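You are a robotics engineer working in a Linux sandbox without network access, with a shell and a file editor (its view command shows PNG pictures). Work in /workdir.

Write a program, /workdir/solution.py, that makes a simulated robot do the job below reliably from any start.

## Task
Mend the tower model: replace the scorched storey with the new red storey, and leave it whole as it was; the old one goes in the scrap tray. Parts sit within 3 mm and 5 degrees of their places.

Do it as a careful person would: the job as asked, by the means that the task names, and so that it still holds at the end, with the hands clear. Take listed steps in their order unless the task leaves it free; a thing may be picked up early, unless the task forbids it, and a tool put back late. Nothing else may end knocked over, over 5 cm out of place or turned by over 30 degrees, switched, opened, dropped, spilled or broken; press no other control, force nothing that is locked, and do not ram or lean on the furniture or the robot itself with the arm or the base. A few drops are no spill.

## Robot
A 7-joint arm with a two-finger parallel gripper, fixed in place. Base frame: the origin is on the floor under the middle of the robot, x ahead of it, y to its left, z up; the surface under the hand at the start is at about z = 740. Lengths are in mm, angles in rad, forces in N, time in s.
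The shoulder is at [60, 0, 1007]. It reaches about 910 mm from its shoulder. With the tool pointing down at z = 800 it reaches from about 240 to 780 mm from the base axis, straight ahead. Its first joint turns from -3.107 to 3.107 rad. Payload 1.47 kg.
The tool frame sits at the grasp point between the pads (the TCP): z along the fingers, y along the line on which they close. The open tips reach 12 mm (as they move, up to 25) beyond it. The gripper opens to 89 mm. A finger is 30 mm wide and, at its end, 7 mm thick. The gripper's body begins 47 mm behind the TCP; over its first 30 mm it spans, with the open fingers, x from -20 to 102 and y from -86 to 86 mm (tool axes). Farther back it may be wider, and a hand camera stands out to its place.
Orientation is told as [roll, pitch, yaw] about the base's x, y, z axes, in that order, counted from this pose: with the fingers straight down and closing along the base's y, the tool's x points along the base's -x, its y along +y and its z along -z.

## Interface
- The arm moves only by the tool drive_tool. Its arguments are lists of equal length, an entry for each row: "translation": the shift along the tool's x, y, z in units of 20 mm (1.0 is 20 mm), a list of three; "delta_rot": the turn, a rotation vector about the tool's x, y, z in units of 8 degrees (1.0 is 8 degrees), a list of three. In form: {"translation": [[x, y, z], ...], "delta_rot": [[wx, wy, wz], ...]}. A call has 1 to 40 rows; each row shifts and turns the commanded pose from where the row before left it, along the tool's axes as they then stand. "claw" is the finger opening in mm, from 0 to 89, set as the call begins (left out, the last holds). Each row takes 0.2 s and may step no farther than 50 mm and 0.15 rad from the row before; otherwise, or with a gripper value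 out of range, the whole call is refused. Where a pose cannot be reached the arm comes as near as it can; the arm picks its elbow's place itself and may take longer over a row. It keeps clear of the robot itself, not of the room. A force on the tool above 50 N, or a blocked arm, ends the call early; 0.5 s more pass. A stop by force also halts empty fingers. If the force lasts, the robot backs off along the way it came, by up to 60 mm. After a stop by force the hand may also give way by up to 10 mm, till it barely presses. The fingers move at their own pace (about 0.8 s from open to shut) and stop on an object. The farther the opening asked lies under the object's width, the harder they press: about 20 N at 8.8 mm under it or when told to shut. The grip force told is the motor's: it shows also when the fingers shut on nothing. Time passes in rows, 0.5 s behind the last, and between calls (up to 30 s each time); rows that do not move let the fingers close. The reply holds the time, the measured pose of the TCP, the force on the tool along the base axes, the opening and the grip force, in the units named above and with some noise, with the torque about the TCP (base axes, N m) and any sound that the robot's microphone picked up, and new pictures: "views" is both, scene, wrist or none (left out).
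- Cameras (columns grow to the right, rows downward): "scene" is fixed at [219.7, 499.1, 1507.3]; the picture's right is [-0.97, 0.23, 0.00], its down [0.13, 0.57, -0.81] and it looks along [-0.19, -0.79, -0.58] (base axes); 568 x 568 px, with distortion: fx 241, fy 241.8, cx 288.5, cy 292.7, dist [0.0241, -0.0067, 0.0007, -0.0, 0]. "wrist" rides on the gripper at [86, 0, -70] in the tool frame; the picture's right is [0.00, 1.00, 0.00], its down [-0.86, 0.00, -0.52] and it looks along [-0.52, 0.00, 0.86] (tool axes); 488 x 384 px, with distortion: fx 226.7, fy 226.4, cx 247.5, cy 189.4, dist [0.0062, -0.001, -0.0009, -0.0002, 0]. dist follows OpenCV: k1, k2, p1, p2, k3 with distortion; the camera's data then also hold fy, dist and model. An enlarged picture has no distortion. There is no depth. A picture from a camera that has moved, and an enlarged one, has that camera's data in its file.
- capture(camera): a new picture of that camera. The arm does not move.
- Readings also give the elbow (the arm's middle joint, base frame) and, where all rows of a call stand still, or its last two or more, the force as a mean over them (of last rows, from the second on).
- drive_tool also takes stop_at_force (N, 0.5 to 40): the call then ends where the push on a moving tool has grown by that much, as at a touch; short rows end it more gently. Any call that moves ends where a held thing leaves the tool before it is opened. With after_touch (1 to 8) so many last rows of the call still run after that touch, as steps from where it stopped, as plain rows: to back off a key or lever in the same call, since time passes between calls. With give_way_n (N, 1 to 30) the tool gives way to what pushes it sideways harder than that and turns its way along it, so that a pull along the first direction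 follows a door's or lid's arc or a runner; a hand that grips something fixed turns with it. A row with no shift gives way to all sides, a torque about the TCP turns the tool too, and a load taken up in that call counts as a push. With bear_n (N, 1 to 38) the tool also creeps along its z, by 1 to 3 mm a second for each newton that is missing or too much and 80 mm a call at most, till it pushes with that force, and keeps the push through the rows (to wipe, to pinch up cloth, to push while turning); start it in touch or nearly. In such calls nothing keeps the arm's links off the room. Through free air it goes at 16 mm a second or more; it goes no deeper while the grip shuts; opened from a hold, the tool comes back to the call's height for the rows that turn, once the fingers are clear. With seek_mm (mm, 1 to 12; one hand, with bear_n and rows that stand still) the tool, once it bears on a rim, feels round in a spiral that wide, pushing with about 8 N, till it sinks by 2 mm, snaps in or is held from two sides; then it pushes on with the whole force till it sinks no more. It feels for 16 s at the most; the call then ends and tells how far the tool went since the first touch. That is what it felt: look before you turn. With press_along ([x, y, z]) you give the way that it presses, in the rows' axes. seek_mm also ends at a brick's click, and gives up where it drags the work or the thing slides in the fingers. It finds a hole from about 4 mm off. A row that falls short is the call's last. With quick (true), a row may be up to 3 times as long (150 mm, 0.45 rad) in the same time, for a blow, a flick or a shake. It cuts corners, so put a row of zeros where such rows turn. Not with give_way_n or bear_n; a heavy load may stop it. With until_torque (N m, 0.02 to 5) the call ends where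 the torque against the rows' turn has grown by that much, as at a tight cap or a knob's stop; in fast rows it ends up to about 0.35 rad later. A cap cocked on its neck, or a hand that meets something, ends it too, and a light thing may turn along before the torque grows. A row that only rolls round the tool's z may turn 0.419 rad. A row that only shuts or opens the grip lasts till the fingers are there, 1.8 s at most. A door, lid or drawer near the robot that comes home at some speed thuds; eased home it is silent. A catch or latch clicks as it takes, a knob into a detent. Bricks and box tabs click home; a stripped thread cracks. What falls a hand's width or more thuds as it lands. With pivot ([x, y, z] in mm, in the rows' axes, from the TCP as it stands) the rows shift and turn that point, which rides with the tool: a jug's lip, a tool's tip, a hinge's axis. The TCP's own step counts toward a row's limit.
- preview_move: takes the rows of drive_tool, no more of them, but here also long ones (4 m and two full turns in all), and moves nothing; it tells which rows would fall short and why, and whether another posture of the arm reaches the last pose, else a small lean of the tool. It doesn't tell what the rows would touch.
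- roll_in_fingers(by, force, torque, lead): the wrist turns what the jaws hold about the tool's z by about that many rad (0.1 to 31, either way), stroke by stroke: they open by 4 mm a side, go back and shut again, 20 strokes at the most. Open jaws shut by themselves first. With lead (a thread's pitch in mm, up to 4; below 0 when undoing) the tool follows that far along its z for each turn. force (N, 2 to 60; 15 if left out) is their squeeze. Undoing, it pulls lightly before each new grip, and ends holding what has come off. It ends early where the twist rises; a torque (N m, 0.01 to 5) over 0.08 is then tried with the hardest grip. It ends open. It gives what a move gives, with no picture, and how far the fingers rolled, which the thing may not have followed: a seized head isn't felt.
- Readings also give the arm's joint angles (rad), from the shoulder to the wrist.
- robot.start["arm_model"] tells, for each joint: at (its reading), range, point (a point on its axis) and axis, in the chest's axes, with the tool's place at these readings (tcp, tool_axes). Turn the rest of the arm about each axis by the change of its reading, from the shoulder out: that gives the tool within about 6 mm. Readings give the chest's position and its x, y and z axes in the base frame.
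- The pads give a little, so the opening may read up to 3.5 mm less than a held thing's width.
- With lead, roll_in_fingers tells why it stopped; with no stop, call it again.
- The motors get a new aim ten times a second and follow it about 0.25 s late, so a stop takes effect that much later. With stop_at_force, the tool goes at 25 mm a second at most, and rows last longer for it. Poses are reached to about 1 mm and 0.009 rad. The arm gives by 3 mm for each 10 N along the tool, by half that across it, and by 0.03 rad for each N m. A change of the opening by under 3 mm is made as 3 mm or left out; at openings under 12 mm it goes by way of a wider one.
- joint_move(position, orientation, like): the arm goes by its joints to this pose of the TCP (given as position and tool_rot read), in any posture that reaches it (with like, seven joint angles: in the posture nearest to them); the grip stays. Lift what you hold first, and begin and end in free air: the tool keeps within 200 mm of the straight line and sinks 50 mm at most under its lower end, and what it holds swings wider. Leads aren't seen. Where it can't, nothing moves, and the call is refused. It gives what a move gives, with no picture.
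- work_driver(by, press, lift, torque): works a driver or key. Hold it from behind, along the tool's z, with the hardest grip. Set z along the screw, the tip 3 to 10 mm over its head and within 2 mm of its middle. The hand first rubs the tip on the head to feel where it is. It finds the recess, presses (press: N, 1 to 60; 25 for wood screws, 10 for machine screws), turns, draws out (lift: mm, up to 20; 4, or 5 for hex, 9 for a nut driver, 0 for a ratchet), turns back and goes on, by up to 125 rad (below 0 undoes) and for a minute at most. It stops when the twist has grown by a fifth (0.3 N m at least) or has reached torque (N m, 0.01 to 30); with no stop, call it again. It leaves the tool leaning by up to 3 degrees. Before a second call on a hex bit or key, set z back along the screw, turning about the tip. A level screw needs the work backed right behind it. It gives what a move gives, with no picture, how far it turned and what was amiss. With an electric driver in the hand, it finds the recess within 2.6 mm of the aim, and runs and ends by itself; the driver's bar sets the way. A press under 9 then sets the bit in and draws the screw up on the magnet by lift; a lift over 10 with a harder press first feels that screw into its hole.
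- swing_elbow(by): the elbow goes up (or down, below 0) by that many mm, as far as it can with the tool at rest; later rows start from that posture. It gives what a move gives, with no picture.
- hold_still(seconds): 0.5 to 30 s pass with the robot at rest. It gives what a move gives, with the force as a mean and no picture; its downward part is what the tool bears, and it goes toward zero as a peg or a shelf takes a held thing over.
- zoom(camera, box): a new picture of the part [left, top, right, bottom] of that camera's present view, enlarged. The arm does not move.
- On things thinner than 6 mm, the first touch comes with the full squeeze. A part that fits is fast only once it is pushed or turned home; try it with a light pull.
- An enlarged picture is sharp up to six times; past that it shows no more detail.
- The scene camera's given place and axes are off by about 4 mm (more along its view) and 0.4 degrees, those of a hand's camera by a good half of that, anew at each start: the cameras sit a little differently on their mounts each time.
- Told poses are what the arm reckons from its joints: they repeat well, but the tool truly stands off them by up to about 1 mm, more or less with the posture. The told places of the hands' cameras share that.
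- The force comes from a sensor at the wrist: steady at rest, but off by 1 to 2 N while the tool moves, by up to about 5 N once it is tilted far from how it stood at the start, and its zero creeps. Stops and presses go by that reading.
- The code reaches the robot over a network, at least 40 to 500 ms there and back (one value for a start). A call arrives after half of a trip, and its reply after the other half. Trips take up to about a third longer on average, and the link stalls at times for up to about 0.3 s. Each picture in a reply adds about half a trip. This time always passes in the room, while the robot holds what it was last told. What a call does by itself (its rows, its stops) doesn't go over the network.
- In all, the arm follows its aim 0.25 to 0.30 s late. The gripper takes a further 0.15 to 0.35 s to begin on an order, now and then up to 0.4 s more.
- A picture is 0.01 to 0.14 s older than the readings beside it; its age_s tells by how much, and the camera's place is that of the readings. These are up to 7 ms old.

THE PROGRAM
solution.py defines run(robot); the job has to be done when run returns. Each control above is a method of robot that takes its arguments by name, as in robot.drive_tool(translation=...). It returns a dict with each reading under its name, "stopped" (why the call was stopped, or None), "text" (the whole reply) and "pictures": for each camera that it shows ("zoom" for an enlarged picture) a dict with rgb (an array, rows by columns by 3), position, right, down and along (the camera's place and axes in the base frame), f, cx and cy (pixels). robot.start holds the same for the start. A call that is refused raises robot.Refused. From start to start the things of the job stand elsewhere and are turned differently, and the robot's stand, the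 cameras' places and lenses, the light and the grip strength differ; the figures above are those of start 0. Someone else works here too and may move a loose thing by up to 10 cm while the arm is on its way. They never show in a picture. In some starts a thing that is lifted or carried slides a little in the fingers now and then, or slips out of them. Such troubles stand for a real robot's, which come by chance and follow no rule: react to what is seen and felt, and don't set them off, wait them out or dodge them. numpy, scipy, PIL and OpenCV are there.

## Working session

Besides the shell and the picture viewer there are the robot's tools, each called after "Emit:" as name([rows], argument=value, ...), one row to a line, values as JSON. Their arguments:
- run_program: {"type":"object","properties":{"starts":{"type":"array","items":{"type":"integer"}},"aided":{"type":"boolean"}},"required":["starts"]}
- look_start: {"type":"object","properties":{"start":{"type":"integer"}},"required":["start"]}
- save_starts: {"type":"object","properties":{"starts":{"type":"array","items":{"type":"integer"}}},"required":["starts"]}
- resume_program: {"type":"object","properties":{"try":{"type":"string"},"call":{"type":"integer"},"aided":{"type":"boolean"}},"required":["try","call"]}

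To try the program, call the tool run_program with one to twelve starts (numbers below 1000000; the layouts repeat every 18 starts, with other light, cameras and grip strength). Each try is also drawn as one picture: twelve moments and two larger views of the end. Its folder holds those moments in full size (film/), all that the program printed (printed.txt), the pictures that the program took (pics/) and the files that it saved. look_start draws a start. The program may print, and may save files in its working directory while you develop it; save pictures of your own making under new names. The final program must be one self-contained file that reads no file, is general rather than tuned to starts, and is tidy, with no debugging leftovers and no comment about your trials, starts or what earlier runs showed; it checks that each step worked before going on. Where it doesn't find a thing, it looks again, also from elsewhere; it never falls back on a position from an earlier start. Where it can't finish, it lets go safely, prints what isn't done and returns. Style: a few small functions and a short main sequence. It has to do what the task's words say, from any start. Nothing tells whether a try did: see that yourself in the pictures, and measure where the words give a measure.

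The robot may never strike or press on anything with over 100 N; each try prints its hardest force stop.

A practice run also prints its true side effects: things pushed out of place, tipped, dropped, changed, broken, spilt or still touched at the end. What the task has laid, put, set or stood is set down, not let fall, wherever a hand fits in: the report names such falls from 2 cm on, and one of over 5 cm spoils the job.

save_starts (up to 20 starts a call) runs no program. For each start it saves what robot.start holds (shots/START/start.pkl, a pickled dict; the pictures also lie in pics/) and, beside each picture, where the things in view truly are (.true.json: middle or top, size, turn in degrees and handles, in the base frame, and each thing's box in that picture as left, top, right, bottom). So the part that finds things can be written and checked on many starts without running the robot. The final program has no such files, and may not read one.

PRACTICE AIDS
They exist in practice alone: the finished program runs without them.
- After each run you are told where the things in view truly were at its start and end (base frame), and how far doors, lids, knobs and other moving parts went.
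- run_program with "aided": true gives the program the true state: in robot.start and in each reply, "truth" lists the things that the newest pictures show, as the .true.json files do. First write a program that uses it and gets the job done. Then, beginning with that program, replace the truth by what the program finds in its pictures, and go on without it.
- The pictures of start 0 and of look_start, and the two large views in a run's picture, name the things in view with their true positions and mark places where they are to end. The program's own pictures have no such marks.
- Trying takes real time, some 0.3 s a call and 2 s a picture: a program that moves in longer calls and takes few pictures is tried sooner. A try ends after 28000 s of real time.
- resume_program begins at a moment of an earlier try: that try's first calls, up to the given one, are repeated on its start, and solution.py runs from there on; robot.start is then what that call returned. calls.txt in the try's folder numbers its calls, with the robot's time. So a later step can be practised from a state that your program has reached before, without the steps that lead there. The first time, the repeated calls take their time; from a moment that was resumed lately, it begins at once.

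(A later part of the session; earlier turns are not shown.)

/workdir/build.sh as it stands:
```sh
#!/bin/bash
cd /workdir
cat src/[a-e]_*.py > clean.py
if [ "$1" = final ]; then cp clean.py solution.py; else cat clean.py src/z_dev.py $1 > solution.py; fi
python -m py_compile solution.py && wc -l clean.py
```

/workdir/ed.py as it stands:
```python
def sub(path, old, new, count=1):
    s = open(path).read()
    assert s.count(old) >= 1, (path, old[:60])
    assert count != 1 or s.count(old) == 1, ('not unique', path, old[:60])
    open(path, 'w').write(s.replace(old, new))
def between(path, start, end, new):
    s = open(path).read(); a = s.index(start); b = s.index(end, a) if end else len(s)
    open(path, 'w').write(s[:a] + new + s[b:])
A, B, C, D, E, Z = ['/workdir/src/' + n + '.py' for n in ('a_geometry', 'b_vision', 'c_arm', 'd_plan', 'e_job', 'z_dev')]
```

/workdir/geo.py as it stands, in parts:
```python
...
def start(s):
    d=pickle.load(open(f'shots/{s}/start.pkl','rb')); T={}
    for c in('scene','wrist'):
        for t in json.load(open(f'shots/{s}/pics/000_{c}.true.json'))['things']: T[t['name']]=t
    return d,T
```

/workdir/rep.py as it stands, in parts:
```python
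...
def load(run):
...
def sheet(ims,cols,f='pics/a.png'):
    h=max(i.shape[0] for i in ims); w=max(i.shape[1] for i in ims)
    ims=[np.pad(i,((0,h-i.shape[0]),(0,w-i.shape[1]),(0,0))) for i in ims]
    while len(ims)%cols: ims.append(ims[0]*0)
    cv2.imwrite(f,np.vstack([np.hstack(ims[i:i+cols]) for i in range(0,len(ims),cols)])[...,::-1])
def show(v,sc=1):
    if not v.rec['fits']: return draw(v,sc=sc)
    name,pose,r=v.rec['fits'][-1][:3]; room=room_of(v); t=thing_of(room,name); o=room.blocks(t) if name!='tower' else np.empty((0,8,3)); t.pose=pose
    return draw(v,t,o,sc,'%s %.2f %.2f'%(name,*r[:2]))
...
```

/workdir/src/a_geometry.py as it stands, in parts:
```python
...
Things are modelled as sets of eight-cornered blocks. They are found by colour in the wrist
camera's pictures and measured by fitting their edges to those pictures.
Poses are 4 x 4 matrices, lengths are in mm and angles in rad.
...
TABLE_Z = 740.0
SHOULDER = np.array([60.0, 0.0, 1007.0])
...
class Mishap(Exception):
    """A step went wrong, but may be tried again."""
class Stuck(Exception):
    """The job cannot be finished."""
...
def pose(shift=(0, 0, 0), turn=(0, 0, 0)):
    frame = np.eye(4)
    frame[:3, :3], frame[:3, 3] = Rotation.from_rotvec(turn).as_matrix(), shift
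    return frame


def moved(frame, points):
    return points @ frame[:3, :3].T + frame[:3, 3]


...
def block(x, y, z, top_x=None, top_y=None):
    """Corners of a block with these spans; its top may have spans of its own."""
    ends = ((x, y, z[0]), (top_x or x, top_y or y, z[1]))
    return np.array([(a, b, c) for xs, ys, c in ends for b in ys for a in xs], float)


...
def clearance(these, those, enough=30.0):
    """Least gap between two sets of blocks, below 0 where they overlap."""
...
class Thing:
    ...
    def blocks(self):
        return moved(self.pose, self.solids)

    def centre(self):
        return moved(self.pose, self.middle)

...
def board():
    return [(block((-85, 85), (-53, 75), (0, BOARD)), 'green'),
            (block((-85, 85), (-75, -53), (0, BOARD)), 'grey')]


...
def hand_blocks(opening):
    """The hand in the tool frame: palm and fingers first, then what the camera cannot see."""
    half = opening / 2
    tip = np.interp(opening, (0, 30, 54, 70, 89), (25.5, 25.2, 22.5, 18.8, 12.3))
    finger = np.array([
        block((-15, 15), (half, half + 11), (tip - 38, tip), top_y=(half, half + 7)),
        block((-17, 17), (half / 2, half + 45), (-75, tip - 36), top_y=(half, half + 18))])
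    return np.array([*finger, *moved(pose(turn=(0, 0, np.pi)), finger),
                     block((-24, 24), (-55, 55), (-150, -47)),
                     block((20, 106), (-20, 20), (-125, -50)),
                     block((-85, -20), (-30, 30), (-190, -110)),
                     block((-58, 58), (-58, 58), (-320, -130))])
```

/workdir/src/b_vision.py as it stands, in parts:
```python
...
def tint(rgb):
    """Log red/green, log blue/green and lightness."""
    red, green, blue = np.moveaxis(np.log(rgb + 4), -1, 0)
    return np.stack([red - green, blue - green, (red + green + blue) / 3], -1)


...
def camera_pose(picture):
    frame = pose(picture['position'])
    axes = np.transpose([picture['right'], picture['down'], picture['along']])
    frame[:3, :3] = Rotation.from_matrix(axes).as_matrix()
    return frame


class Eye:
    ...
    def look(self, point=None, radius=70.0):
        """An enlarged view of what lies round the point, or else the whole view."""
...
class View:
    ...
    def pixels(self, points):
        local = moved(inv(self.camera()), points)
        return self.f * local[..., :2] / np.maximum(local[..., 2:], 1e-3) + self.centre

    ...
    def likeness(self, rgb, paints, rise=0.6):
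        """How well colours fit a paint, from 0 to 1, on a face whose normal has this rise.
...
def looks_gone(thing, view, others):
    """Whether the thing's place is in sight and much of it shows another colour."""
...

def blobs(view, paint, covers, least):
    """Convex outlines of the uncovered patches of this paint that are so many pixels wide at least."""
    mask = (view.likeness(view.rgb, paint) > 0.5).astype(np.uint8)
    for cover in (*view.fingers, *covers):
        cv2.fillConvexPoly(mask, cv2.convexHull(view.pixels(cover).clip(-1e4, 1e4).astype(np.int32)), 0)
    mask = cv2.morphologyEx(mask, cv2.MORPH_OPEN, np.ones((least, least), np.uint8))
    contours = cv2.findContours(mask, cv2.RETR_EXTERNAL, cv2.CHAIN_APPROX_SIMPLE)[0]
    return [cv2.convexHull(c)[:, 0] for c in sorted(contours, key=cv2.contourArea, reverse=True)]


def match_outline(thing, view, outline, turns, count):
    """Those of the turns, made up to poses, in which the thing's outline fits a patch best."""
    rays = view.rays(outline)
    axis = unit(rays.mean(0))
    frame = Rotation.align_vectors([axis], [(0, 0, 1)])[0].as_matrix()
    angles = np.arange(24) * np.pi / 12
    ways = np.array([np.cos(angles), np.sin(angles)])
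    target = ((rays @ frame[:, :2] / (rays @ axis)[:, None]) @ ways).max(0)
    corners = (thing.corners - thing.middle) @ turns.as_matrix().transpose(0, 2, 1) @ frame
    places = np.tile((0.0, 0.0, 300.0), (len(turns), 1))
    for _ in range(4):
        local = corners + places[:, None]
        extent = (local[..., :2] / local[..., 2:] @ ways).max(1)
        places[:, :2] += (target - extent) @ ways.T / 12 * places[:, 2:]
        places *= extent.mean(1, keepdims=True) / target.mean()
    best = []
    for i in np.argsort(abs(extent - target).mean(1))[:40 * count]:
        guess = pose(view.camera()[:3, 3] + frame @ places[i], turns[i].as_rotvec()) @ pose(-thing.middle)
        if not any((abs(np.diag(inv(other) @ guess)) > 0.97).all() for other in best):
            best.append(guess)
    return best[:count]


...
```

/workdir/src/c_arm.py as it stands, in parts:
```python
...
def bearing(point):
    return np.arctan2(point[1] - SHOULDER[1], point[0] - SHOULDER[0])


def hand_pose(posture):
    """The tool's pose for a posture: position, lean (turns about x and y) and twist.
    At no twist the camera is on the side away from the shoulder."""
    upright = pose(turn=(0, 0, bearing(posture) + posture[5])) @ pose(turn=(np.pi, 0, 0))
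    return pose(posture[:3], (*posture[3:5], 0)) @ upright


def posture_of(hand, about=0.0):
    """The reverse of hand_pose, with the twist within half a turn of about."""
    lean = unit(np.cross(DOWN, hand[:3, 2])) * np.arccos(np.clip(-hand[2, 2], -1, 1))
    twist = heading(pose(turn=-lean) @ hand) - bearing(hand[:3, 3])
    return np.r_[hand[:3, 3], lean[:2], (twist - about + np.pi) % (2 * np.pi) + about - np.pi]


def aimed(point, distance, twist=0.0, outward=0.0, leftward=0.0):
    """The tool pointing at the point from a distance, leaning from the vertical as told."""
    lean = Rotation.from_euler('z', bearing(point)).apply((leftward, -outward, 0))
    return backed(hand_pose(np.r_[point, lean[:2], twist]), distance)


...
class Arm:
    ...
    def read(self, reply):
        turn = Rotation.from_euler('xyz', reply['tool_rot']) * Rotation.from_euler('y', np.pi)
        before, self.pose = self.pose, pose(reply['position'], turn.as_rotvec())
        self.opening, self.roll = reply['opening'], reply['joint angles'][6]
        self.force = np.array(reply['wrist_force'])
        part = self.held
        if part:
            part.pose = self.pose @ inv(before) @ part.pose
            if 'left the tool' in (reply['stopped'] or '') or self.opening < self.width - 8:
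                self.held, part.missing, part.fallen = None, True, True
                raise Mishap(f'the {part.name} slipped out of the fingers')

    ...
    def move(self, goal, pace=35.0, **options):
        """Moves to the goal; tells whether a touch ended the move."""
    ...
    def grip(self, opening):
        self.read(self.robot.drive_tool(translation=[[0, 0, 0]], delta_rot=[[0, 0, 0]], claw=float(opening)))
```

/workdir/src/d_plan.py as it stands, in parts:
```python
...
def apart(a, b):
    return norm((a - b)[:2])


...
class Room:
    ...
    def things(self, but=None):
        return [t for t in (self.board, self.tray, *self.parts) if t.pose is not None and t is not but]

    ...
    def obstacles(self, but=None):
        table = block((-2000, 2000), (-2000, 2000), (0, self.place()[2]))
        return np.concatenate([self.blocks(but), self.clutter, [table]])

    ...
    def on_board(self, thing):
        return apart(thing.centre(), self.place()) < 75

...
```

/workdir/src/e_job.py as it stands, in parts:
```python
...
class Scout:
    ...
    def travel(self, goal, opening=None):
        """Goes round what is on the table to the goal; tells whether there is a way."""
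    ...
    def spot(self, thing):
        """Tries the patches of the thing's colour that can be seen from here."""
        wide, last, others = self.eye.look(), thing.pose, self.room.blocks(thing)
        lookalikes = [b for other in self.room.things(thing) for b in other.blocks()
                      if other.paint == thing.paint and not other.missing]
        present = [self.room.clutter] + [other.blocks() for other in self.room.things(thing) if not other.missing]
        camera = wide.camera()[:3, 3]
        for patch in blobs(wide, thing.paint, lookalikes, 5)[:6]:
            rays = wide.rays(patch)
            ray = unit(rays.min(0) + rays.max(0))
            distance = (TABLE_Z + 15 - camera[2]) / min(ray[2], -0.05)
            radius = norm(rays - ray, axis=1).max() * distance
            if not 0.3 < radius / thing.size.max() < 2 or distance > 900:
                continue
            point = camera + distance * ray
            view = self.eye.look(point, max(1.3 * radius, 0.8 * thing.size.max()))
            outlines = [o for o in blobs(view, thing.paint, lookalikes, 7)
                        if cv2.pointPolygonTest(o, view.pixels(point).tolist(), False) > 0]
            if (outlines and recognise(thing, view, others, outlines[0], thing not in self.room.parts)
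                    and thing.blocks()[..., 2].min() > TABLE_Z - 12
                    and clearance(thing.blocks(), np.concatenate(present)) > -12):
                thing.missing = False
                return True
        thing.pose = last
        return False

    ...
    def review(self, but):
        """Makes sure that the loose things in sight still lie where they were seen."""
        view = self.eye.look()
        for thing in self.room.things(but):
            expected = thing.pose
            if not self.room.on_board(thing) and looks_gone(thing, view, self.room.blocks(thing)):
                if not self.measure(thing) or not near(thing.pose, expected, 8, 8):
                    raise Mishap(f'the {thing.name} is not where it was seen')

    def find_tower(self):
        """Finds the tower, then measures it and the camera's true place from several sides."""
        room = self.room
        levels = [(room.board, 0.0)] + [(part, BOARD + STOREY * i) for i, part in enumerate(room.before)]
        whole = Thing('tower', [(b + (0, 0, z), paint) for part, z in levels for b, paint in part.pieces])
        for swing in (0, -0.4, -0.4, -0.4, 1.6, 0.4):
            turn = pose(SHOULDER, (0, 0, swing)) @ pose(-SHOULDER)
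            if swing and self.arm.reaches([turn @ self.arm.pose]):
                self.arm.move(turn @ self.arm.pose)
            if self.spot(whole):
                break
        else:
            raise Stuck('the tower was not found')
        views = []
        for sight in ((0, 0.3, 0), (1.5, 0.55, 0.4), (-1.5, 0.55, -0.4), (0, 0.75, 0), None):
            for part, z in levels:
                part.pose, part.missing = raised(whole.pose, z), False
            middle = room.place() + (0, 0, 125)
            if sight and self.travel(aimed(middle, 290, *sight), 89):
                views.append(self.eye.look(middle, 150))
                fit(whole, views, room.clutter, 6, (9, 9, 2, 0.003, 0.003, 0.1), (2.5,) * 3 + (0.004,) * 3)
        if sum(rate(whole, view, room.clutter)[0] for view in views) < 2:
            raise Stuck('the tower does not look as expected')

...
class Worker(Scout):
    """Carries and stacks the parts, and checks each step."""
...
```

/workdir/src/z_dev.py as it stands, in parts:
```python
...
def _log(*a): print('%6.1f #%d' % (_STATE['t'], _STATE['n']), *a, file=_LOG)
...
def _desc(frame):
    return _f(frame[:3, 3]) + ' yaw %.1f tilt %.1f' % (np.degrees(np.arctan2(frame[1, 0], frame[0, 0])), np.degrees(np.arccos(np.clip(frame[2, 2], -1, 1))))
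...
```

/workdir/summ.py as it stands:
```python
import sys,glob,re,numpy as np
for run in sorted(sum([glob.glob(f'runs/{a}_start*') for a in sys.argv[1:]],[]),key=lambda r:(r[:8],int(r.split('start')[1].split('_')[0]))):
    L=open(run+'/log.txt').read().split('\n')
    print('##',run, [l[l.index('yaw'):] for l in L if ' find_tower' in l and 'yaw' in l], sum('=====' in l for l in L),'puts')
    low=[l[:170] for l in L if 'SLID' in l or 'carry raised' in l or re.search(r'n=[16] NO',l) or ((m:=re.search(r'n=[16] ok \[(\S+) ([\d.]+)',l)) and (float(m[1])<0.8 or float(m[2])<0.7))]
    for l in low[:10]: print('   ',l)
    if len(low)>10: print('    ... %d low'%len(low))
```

Emit:
run_program(starts=[2,4,7,9,12,11], aided=true)

```text
start 2: the program ran to its end; ended at 387 s after 339 calls; force stops 0; side effects: none; picture: runs/014_start2/film.png
truly, at the start (base frame, mm): grey storey middle [499.0, -357.0, 775.0], turned -135.0 degrees; red storey middle [627.0, -83.0, 759.0], turned -162.0 degrees; cream storey middle [495.0, -354.0, 837.0], turned -135.0 degrees; yellow storey middle [499.0, -357.0, 868.0], turned -135.0 degrees; blue storey middle [495.0, -354.0, 899.0], turned -135.0 degrees; white storey middle [499.0, -357.0, 930.0], turned -135.0 degrees; model roof middle [498.0, -357.0, 964.0], turned -135.0 degrees; scorched storey middle [499.0, -357.0, 806.0], turned -135.0 degrees; scrap tray top [304.0, -629.0, 744.0], turned -135.0 degrees; tower baseboard middle [499.0, -357.0, 752.0], turned -135.0 degrees
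truly, at the end (base frame, mm): grey storey middle [499.0, -356.0, 775.0], turned -135.0 degrees; red storey middle [500.0, -356.0, 806.0], turned -135.0 degrees; cream storey middle [496.0, -353.0, 837.0], turned -135.0 degrees; yellow storey middle [499.0, -357.0, 868.0], turned -135.0 degrees; blue storey middle [496.0, -353.0, 899.0], turned -136.0 degrees; white storey middle [499.0, -357.0, 930.0], turned -135.0 degrees; model roof middle [499.0, -357.0, 964.0], turned -135.0 degrees; scorched storey middle [302.0, -628.0, 763.0], turned -135.0 degrees; scrap tray top [304.0, -629.0, 744.0], turned -135.0 degrees; tower baseboard middle [499.0, -357.0, 752.0], turned -135.0 degrees
The tower is mended.
t=387 calls=339 cpu=12

start 4: the program ran to its end; ended at 590 s after 452 calls; force stops 0; side effects: none; picture: runs/014_start4/film.png
truly, at the start (base frame, mm): grey storey middle [499.0, -357.0, 775.0], turned -135.0 degrees; red storey middle [574.0, -184.0, 759.0], turned 138.0 degrees; cream storey middle [495.0, -354.0, 837.0], turned -135.0 degrees; yellow storey middle [499.0, -357.0, 868.0], turned -135.0 degrees; blue storey middle [495.0, -354.0, 899.0], turned -135.0 degrees; white storey middle [499.0, -357.0, 930.0], turned -135.0 degrees; model roof middle [498.0, -357.0, 964.0], turned -135.0 degrees; scorched storey middle [499.0, -357.0, 806.0], turned -135.0 degrees; scrap tray top [304.0, -629.0, 744.0], turned -135.0 degrees
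truly, at the end (base frame, mm): grey storey middle [499.0, -357.0, 775.0], turned -135.0 degrees; red storey middle [499.0, -357.0, 806.0], turned -135.0 degrees; cream storey middle [496.0, -353.0, 837.0], turned -135.0 degrees; yellow storey middle [499.0, -357.0, 868.0], turned -135.0 degrees; blue storey middle [495.0, -353.0, 899.0], turned -135.0 degrees; white storey middle [498.0, -357.0, 930.0], turned -135.0 degrees; model roof middle [498.0, -357.0, 964.0], turned -135.0 degrees; scorched storey middle [301.0, -628.0, 763.0], turned 165.0 degrees; scrap tray top [304.0, -629.0, 744.0], turned -135.0 degrees; tower baseboard middle [499.0, -357.0, 752.0], turned -135.0 degrees
The tower is mended.
t=590 calls=452 cpu=15

start 7: the program ran to its end; ended at 461 s after 337 calls; force stops 0; side effects: none; picture: runs/014_start7/film.png
truly, at the start (base frame, mm): grey storey middle [499.0, -428.0, 775.0], turned -135.0 degrees; red storey middle [600.0, -279.0, 759.0], turned 173.0 degrees; cream storey middle [495.0, -424.0, 837.0], turned -135.0 degrees; yellow storey middle [499.0, -428.0, 868.0], turned -135.0 degrees; blue storey middle [495.0, -424.0, 899.0], turned -135.0 degrees; white storey middle [499.0, -428.0, 930.0], turned -135.0 degrees; model roof middle [498.0, -428.0, 964.0], turned -135.0 degrees; scorched storey middle [499.0, -428.0, 806.0], turned -135.0 degrees; scrap tray top [304.0, -700.0, 744.0], turned -135.0 degrees
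truly, at the end (base frame, mm): grey storey middle [498.0, -429.0, 775.0], turned -135.0 degrees; red storey middle [498.0, -429.0, 806.0], turned -135.0 degrees; cream storey middle [495.0, -426.0, 837.0], turned -135.0 degrees; yellow storey middle [498.0, -430.0, 868.0], turned -135.0 degrees; blue storey middle [495.0, -426.0, 899.0], turned -135.0 degrees; white storey middle [498.0, -429.0, 930.0], turned -135.0 degrees; model roof middle [498.0, -429.0, 964.0], turned -135.0 degrees; scorched storey middle [303.0, -701.0, 763.0], turned -135.0 degrees; scrap tray top [304.0, -700.0, 744.0], turned -135.0 degrees; tower baseboard middle [498.0, -428.0, 752.0], turned -135.0 degrees
The tower is mended.
t=461 calls=337 cpu=12

start 9: the program ran to its end; ended at 398 s after 351 calls; force stops 0; side effects: none; picture: runs/014_start9/film.png
truly, at the start (base frame, mm): grey storey middle [499.0, -357.0, 775.0], turned -135.0 degrees; red storey middle [614.0, -259.0, 759.0], turned 58.0 degrees; cream storey middle [495.0, -354.0, 837.0], turned -135.0 degrees; yellow storey middle [499.0, -357.0, 868.0], turned -135.0 degrees; blue storey middle [495.0, -354.0, 899.0], turned -135.0 degrees; white storey middle [499.0, -357.0, 930.0], turned -135.0 degrees; model roof middle [498.0, -357.0, 964.0], turned -135.0 degrees; scorched storey middle [499.0, -357.0, 806.0], turned -135.0 degrees; scrap tray top [304.0, -629.0, 744.0], turned -135.0 degrees; tower baseboard middle [499.0, -357.0, 752.0], turned -135.0 degrees
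truly, at the end (base frame, mm): grey storey middle [499.0, -356.0, 775.0], turned -135.0 degrees; red storey middle [499.0, -356.0, 806.0], turned -135.0 degrees; cream storey middle [496.0, -353.0, 837.0], turned -135.0 degrees; yellow storey middle [500.0, -356.0, 868.0], turned -134.0 degrees; blue storey middle [496.0, -352.0, 899.0], turned -135.0 degrees; white storey middle [499.0, -356.0, 930.0], turned -135.0 degrees; model roof middle [499.0, -356.0, 964.0], turned -135.0 degrees; scorched storey middle [307.0, -632.0, 763.0], turned -135.0 degrees; scrap tray top [304.0, -629.0, 744.0], turned -135.0 degrees; tower baseboard middle [499.0, -357.0, 752.0], turned -135.0 degrees
the roof is not where it was seen; trying again
The tower is mended.
t=398 calls=351 cpu=14

start 12: the program ran to its end; ended at 4 s after 7 calls; force stops 0; side effects: none; picture: runs/014_start12/film.png
truly, at the start (base frame, mm): grey storey middle [569.0, -428.0, 775.0], turned -135.0 degrees; red storey middle [613.0, -269.0, 759.0], turned -161.0 degrees; cream storey middle [566.0, -424.0, 837.0], turned -135.0 degrees; yellow storey middle [569.0, -428.0, 868.0], turned -135.0 degrees; blue storey middle [566.0, -424.0, 899.0], turned -135.0 degrees; white storey middle [569.0, -428.0, 930.0], turned -135.0 degrees; model roof middle [569.0, -428.0, 964.0], turned -135.0 degrees; scorched storey middle [569.0, -428.0, 806.0], turned -135.0 degrees; scrap tray top [375.0, -700.0, 744.0], turned -135.0 degrees
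truly, at the end (base frame, mm): grey storey middle [569.0, -428.0, 775.0], turned -135.0 degrees; red storey middle [613.0, -269.0, 759.0], turned -161.0 degrees; cream storey middle [566.0, -424.0, 837.0], turned -135.0 degrees; yellow storey middle [569.0, -428.0, 868.0], turned -135.0 degrees; blue storey middle [566.0, -424.0, 899.0], turned -135.0 degrees; white storey middle [569.0, -428.0, 930.0], turned -135.0 degrees; model roof middle [569.0, -428.0, 964.0], turned -135.0 degrees; scorched storey middle [569.0, -428.0, 806.0], turned -135.0 degrees; scrap tray top [375.0, -700.0, 744.0], turned -135.0 degrees
Stopped: the tower was not found. Not done: put the scorched storey in the tray; set the grey storey on the tower; set the red storey on the tower; set the cream storey on the tower; set the yellow storey on the tower; set the blue storey on the tower; set the white storey on the tower; set the roof on the tower.
t=4 calls=7 cpu=1

start 11: the program ran to its end; ended at 472 s after 357 calls; force stops 0; side effects: none; picture: runs/014_start11/film.png
truly, at the start (base frame, mm): grey storey middle [569.0, -357.0, 775.0], turned -135.0 degrees; red storey middle [620.0, -163.0, 759.0], turned 74.0 degrees; cream storey middle [566.0, -354.0, 837.0], turned -135.0 degrees; yellow storey middle [569.0, -357.0, 868.0], turned -135.0 degrees; blue storey middle [566.0, -354.0, 899.0], turned -135.0 degrees; white storey middle [569.0, -357.0, 930.0], turned -135.0 degrees; model roof middle [569.0, -357.0, 964.0], turned -135.0 degrees; scorched storey middle [569.0, -357.0, 806.0], turned -135.0 degrees; scrap tray top [375.0, -629.0, 744.0], turned -135.0 degrees
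truly, at the end (base frame, mm): grey storey middle [569.0, -357.0, 775.0], turned -135.0 degrees; red storey middle [569.0, -357.0, 806.0], turned -135.0 degrees; cream storey middle [566.0, -354.0, 837.0], turned -135.0 degrees; yellow storey middle [569.0, -357.0, 868.0], turned -135.0 degrees; blue storey middle [566.0, -354.0, 899.0], turned -135.0 degrees; white storey middle [569.0, -357.0, 930.0], turned -136.0 degrees; model roof middle [569.0, -357.0, 964.0], turned -135.0 degrees; scorched storey middle [375.0, -628.0, 763.0], turned -165.0 degrees; scrap tray top [375.0, -629.0, 744.0], turned -135.0 degrees; tower baseboard middle [569.0, -357.0, 752.0], turned -135.0 degrees
the cream storey slipped out of the fingers; trying again
The tower is mended.
t=472 calls=357 cpu=13
```

```bash
cd /workdir && cut -c1-230 runs/014_start12/log.txt; python summ.py 014 | cut -c1-200; python - <<'E'
import rep, clean as S, numpy as np, cv2
L=rep.load('runs/014_start12')
ims=[]
for v in L[:2]:
    ims.append(rep.show(v)); m=(v.likeness(v.rgb,'green')*255).astype(np.uint8); ims.append(np.dstack([m]*3))
print(v.eye.table)
rep.sheet(ims,4)
E
```

```text
   0.0 #1 spot ('tower', False) (0.0s)
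   0.0 #2 spot ('tower', False) (0.0s)
   0.0 #3 spot ('tower', False) (0.0s)
   0.0 #4 spot ('tower', False) (0.0s)
   0.0 #5 spot ('tower', False) (0.0s)
   0.0 #6 spot ('tower', False) (0.0s)
   0.0 #6 find_tower raised Stuck('the tower was not found')
   4.0 #7    drive 11 {'stop_at_force': 15} [318.2, -35.7, 1253.0] [0.0, 0.0, 0.002] F [-0.3, -0.1, -0.1] op 88.9 j7 2.306  
## runs/014_start2 ['yaw -135.1 tilt 0.1 ERR [-0.1 0.3 -1.2] -0.1 truetilt 0 corr [1.0477 2.4656 2.7163 -0.0005 0.0006 0.0001] (1.1s)'] 12 puts
      48.2 #37 SLID roof [-0.5 -1.3 12.9 -0.3 -0.3 0.1]
## runs/014_start4 ['yaw -135.1 tilt 0.0 ERR [0.4 -1.0 -1.1] -0.1 truetilt 0 corr [-0.0116 0.0876 -1.0846 0.0014 -0.0017 0.0008] (1.3s)'] 13 puts
## runs/014_start7 ['yaw -135.1 tilt 0.2 ERR [-0.1 -1.9 -0.6] -0.1 truetilt 0 corr [0.2450 -0.7658 2.0938 -0.0024 0.0027 -0.0054] (1.3s)'] 12 puts
## runs/014_start9 ['yaw -134.9 tilt 0.2 ERR [1.2 -0.7 -1.0] 0.1 truetilt 0 corr [-0.7227 0.6569 2.2547 -0.0003 0.0007 -0.0031] (1.1s)'] 12 puts
     192.0 #172 best_fit grey storey n=1 ok [0.79 1.00 0.27 0.64] [499.3 -355.8 755.1] yaw -134.7 tilt 0.3 ERR [0.3 0.1 -0.9] 0.3 truetilt 0 (0.0s)
     199.2 #176 best_fit roof n=1 NO [0.56 0.83] [339.8 -435.1 741.8] yaw -133.4 tilt 5.8 ERR [1.0 -2.3 1.7] 1.6 truetilt 0 (0.0s)
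     199.2 #176 carry raised Mishap('the roof is not where it was seen')
## runs/014_start11 ['yaw -135.0 tilt 0.1 ERR [0.7 -1.0 -0.8] -0.0 truetilt 0 corr [-0.8811 0.4042 0.3224 0.0011 0.0009 0.0006] (1.3s)'] 12 puts
      92.8 #67 SLID white storey [-0.0 0.5 3.5 0.2 -0.6 0.1]
     190.8 #143 SLID cream storey [-0.2 0.1 3.3 0.0 0.3 0.0]
     293.5 #215 carry raised Mishap('the cream storey slipped out of the fingers')
## runs/014_start12 [] 0 puts
[ 0.23361485 -0.31508105  4.57795552]
```

View /workdir/pics/a.png

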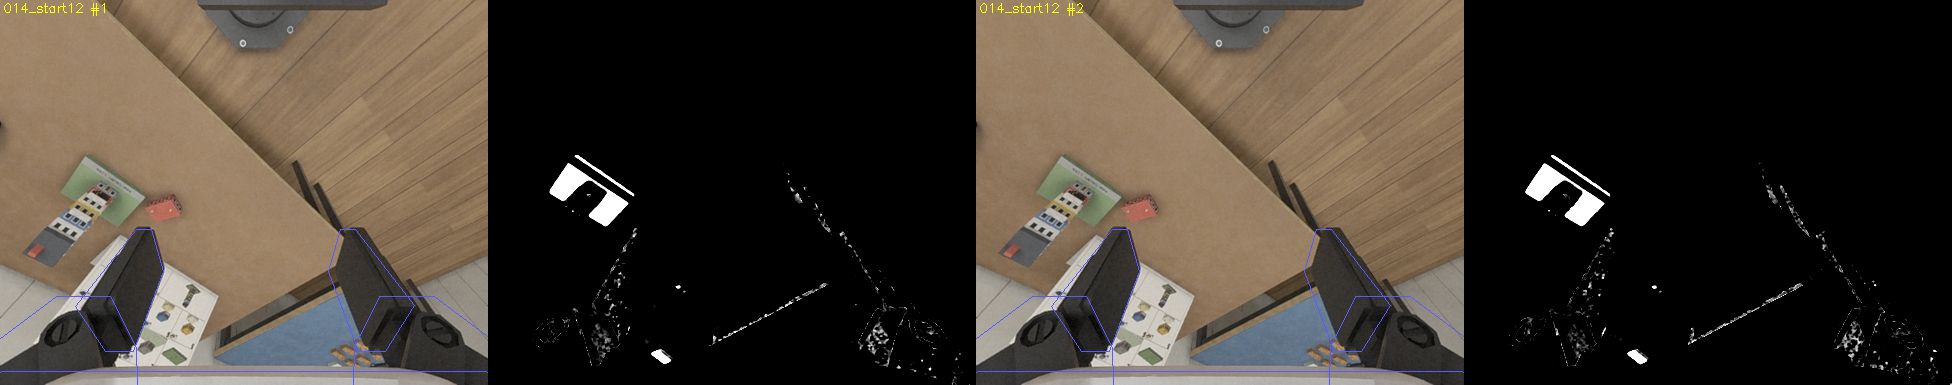

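```bash
cd /workdir && python - <<'E'
import pickle, numpy as np, cv2, clean as S, rep
ims=[]
for i in range(18):
    s=pickle.load(open(f'shots/{i}/start.pkl','rb')); p=s['pictures']['wrist']; im=p['rgb'].copy()
    cam=S.camera_pose(p); under=np.r_[s['position'][:2],740]
    pts=under+np.array([(x,y,0) for x in range(-80,81,10) for y in range(-80,81,10)])
    l=S.moved(np.linalg.inv(cam),pts); px=(p['f']*l[:,:2]/l[:,2:]+(p['cx'],p['cy'])).astype(int)
    t=np.median(S.tint(im[px[:,1],px[:,0]].astype(float)),0); t0=np.median(S.tint(im[:192].astype(float)),axis=(0,1))
    b=np.array([t for t in s.get('truth',[]) if 0] or [0])
    hand=S.pose(s['position'],(S.Rotation.from_euler('xyz',s['tool_rot'])*S.Rotation.from_euler('y',np.pi)).as_rotvec())
    print(i,s['position'],s['tool_rot'],np.round(S.posture_of(hand)[5],2),s['joint angles'][6],t.round(2),t0.round(2))
    cv2.polylines(im,[cv2.convexHull(px)],True,(255,0,0),1); cv2.putText(im,str(i),(5,20),0,.7,(255,255,0),2)
    ims.append(cv2.resize(im,None,fx=.66,fy=.66,interpolation=cv2.INTER_AREA))
rep.sheet(ims,6)
E
```

```text
0 [361.9, -288.4, 1153.0] [0.0, 0.0, 0.0] -2.38 2.414 [ 0.17 -0.26  4.65] [ 0.17 -0.27  4.55]
1 [341.1, -187.2, 1201.0] [-0.002, 0.0, 0.002] -2.55 2.564 [ 0.21 -0.28  4.74] [ 0.22 -0.29  4.63]
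2 [438.0, -148.7, 1133.0] [0.0, 0.0, 0.0] -2.77 2.69 [ 0.25 -0.28  4.59] [ 0.25 -0.3   4.52]
3 [176.4, -324.2, 1215.1] [0.002, 0.0, 0.0] -1.92 1.918 [ 0.18 -0.28  4.93] [ 0.18 -0.28  4.84]
4 [60.0, -489.4, 1133.5] [0.0, 0.0, 0.0] -1.57 1.571 [ 0.2  -0.23  4.75] [ 0.19 -0.23  4.67]
5 [390.7, -28.1, 1160.0] [0.0, 0.0, 0.0] -3.06 2.477 [ 0.19 -0.23  4.62] [ 0.2  -0.25  4.57]
6 [376.1, -202.5, 1148.2] [0.0, 0.0, 0.0] -2.57 2.55 [ 0.3  -0.35  4.62] [ 0.3  -0.36  4.53]
7 [105.4, -377.3, 1200.8] [0.0, 0.0, 0.0] -1.69 1.698 [ 0.19 -0.27  4.8 ] [ 0.2  -0.27  4.69]
8 [126.4, -370.8, 1214.5] [0.0, 0.0, 0.0] -1.75 1.754 [ 0.24 -0.33  4.72] [ 0.24 -0.33  4.63]
9 [433.3, -152.0, 1134.7] [0.0, -0.002, -0.002] -2.76 2.679 [ 0.26 -0.31  4.62] [ 0.26 -0.33  4.54]
10 [421.5, -28.4, 1148.0] [0.0, 0.0, -0.002] -3.07 2.421 [ 0.22 -0.29  4.82] [ 0.23 -0.31  4.72]
11 [242.3, -325.6, 1145.2] [0.0, 0.002, 0.0] -2.08 2.08 [ 0.23 -0.31  4.84] [ 0.24 -0.32  4.75]
12 [318.3, -35.8, 1203.8] [0.0, 0.0, 0.002] -3.0 2.258 [ 0.24 -0.31  4.53] [ 0.23 -0.32  4.58]
13 [84.4, -382.8, 1220.2] [0.002, 0.0, 0.0] -1.63 1.641 [ 0.22 -0.3   4.69] [ 0.22 -0.31  4.57]
14 [92.9, -434.5, 1118.7] [0.0, 0.0, 0.0] -1.65 1.648 [ 0.2  -0.33  4.97] [ 0.21 -0.33  4.86]
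15 [177.6, -428.9, 1134.5] [0.002, 0.0, 0.003] -1.84 1.838 [ 0.22 -0.26  4.92] [ 0.22 -0.26  4.81]
16 [351.6, -196.8, 1172.8] [0.0, 0.0, 0.002] -2.55 2.546 [ 0.19 -0.31  4.64] [ 0.19 -0.32  4.58]
17 [381.4, -88.6, 1139.8] [0.0, 0.0, 0.002] -2.87 2.347 [ 0.25 -0.33  4.55] [ 0.26 -0.34  4.5 ]
```

View /workdir/pics/a.png

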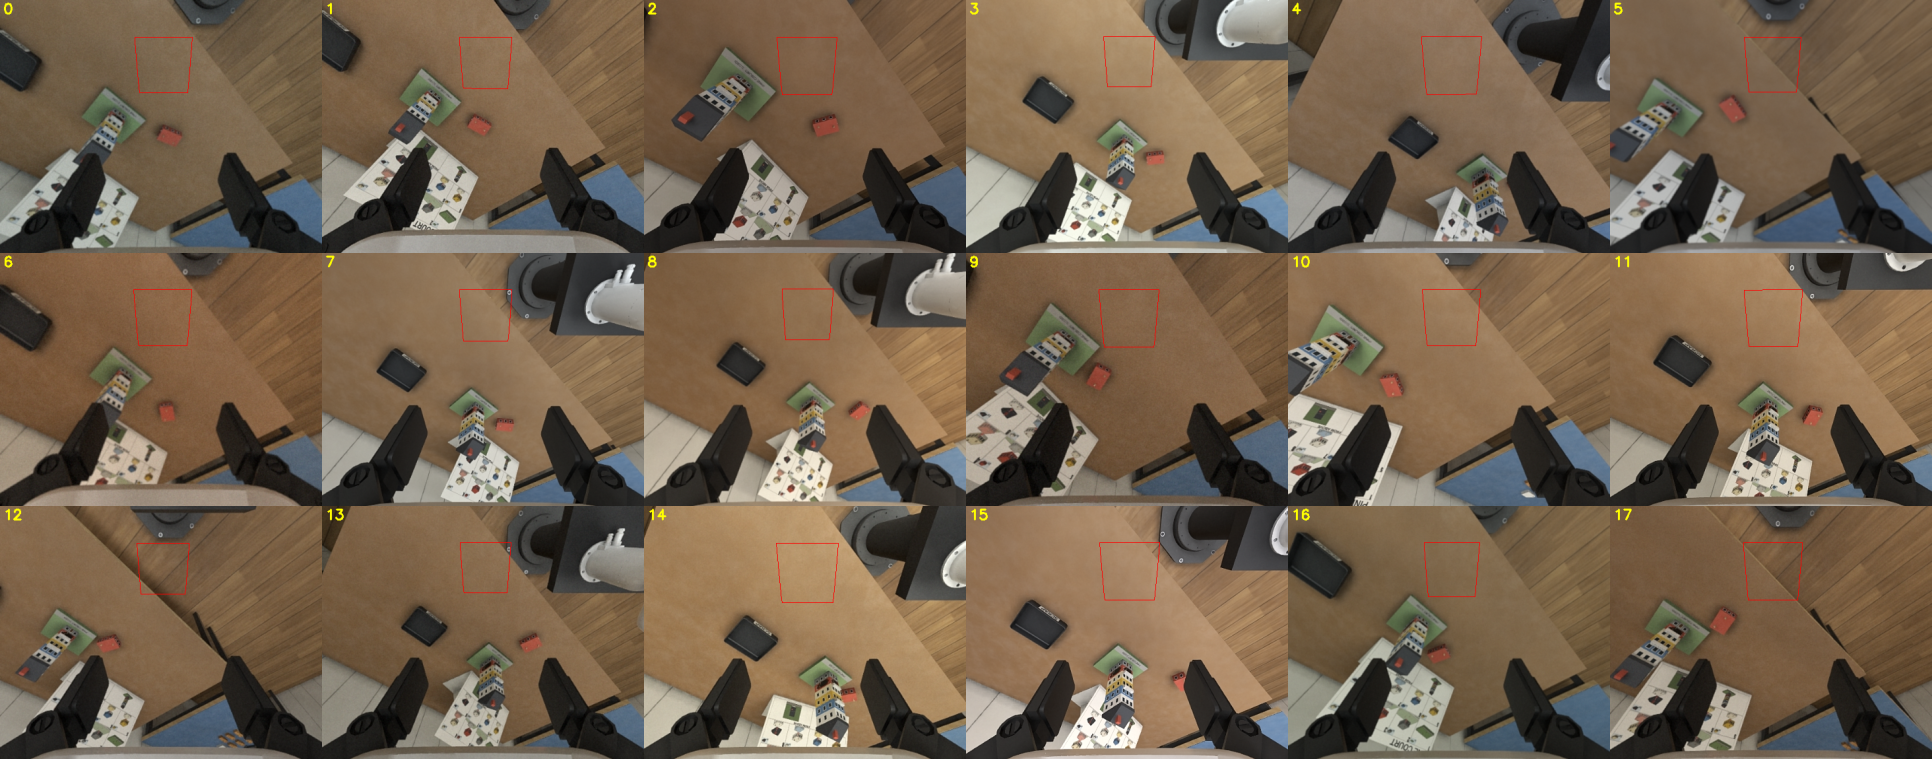

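```bash
cd /workdir && python - <<'E'
from ed import *
between(B,"def blobs","def match_outline",'''def blobs(view, paint, covers, least):
    """Convex outlines of the largest uncovered patches of this paint that are so many pixels wide
    at least, and of the first two together in case that something cuts across them."""
    mask = (view.likeness(view.rgb, paint) > 0.5).astype(np.uint8)
    for cover in (*view.fingers, *covers):
        cv2.fillConvexPoly(mask, cv2.convexHull(view.pixels(cover).clip(-1e4, 1e4).astype(np.int32)), 0)
    mask = cv2.morphologyEx(mask, cv2.MORPH_OPEN, np.ones((least, least), np.uint8))
    contours = cv2.findContours(mask, cv2.RETR_EXTERNAL, cv2.CHAIN_APPROX_SIMPLE)[0]
    patches = sorted(contours, key=cv2.contourArea, reverse=True)[:6]
    if len(patches) > 1:
        patches.append(np.concatenate(patches[:2]))
    return [cv2.convexHull(patch)[:, 0] for patch in patches]


''')
sub(E,"blobs(wide, thing.paint, lookalikes, 5)[:6]","blobs(wide, thing.paint, lookalikes, 5)")
between(E,"        for swing in (0, -0.4","        views = []",'''        turns = bearing(self.arm.pose[:3, 3]) + np.array([0, -0.5, 0.5, -1, 1, -1.5, 1.5])
        hands = [aimed(np.r_[SHOULDER[:2] + 550 * np.array([np.cos(a), np.sin(a)]), TABLE_Z], 480, 0, 0.55) for a in turns]
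        while not self.spot(whole):
            if not hands:
                raise Stuck('the tower was not found')
            self.arm.move(hands.pop(0))
''')
E
./build.sh; awk -F'#' '{split($2,a," "); if (a[1]>=170 && a[1]<=177) print}' runs/014_start9/log.txt | cut -c1-200; python rep.py runs/014_start9 175 176
```

```text
1093 clean.py
 187.8 #170 route ['[500 -358 833]'] (0.0s)
 192.0 #171    drive 15 {'claw': 89.0} [499.8, -357.1, 834.8] [0.003, -0.004, 0.783] F [0.3, 0.1, -0.1] op 88.8 j7 1.51  
 192.0 #172 best_fit grey storey n=1 ok [0.79 1.00 0.27 0.64] [499.3 -355.8 755.1] yaw -134.7 tilt 0.3 ERR [0.3 0.1 -0.9] 0.3 truetilt 0 (0.0s)
 192.0 #173 route ['[616 -259 825]'] (0.0s)
 199.2 #174    drive 31 {'claw': 89.0} [615.6, -258.3, 826.4] [0.002, 0.0, -2.124] F [-0.4, -0.4, 0.1] op 88.8 j7 -1.349  
 199.2 #175 GONE? roof
 199.2 #176 best_fit roof n=1 NO [0.56 0.83] [339.8 -435.1 741.8] yaw -133.4 tilt 5.8 ERR [1.0 -2.3 1.7] 1.6 truetilt 0 (0.0s)
 199.2 #176 carry raised Mishap('the roof is not where it was seen')
 202.3 #177    drive 11 {'stop_at_force': 15} [615.4, -258.1, 876.2] [0.002, 0.0, -2.126] F [0.0, -0.3, 0.3] op 88.8 j7 -1.36  
```

View /workdir/pics/a.png

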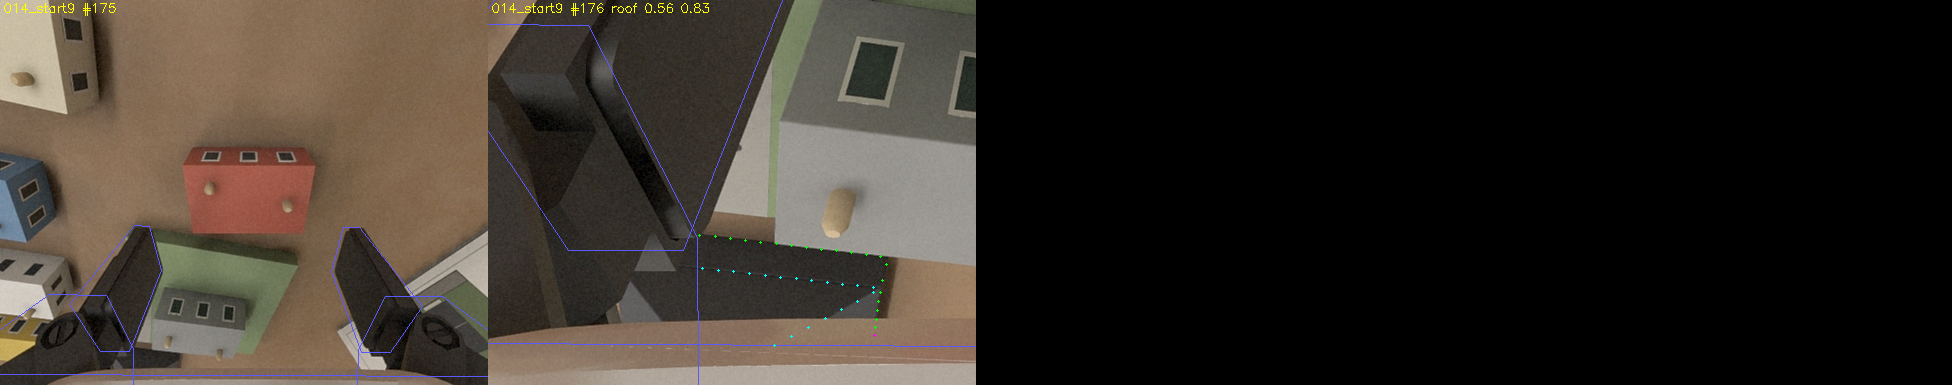

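```bash
cd /workdir && python - <<'E'
from ed import *
sub(A,"block((-24, 24), (-55, 55), (-150, -47))","block((-27, 27), (-55, 55), (-150, -47))")
sub(E,'''        """Makes sure that the loose things in sight still lie where they were seen."""
        view = self.eye.look()
        for thing in self.room.things(but):
            expected = thing.pose
            if not self.room.on_board(thing) and looks_gone(thing, view, self.room.blocks(thing)):
''','''        """Makes sure that the loose things round the hand still lie where they were seen."""
        view = self.eye.look()
        for thing in self.room.things(but):
            expected, close = thing.pose, apart(thing.centre(), self.arm.pose[:3, 3]) < 230
            if close and not self.room.on_board(thing) and looks_gone(thing, view, self.room.blocks(thing)):
''')
E
cat > t_drop.py <<'E'

# ---- provoked drops (development only)
_put = Worker.put
_DROP = dict(n=0)
def _put2(self, part, plan, support, wary):
    if 'rng' not in _DROP:
        rng = _DROP['rng'] = np.random.default_rng(int(abs(self.eye.lens['rgb'].sum())) % 100000)
        _DROP['at'] = {int(rng.integers(0, 6)), int(rng.integers(7, 14))}
    rng = _DROP['rng']; _DROP['n'] += 1
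    if _DROP['n'] - 1 in _DROP['at']:
        tower = self.room.place()
        far = max((part.centre(), plan.goal[:3, 3]), key=lambda p: apart(p, tower))
        for _ in range(30):
            share = rng.uniform(0.12, 0.3) if rng.random() < 0.35 else rng.uniform(0.3, 1.0)
            place = tower + share * (far - tower) + (0, 0, rng.uniform(110, 300))
            post = posture_of(self.arm.pose, -0.1 * self.arm.roll); post[:3] = place; post[3:5] = rng.normal(0, 0.45, 2)
            hand = hand_pose(post)
            if clearance(moved(hand @ inv(self.arm.pose), part.blocks()), self.room.obstacles(part)) > 15 and self.travel(hand):
                self.arm.held = None
                self.arm.grip(89); self.arm.robot.hold_still(seconds=1.5)
                part.missing = part.fallen = True
                _log('DROPPED', part.name, _desc(inv(self.room.board.pose) @ part.pose))
                raise Mishap(f'the {part.name} was dropped')
    return _put(self, part, plan, support, wary)
Worker.put = _put2
E
./build.sh t_drop.py
```

```text
1093 clean.py
```

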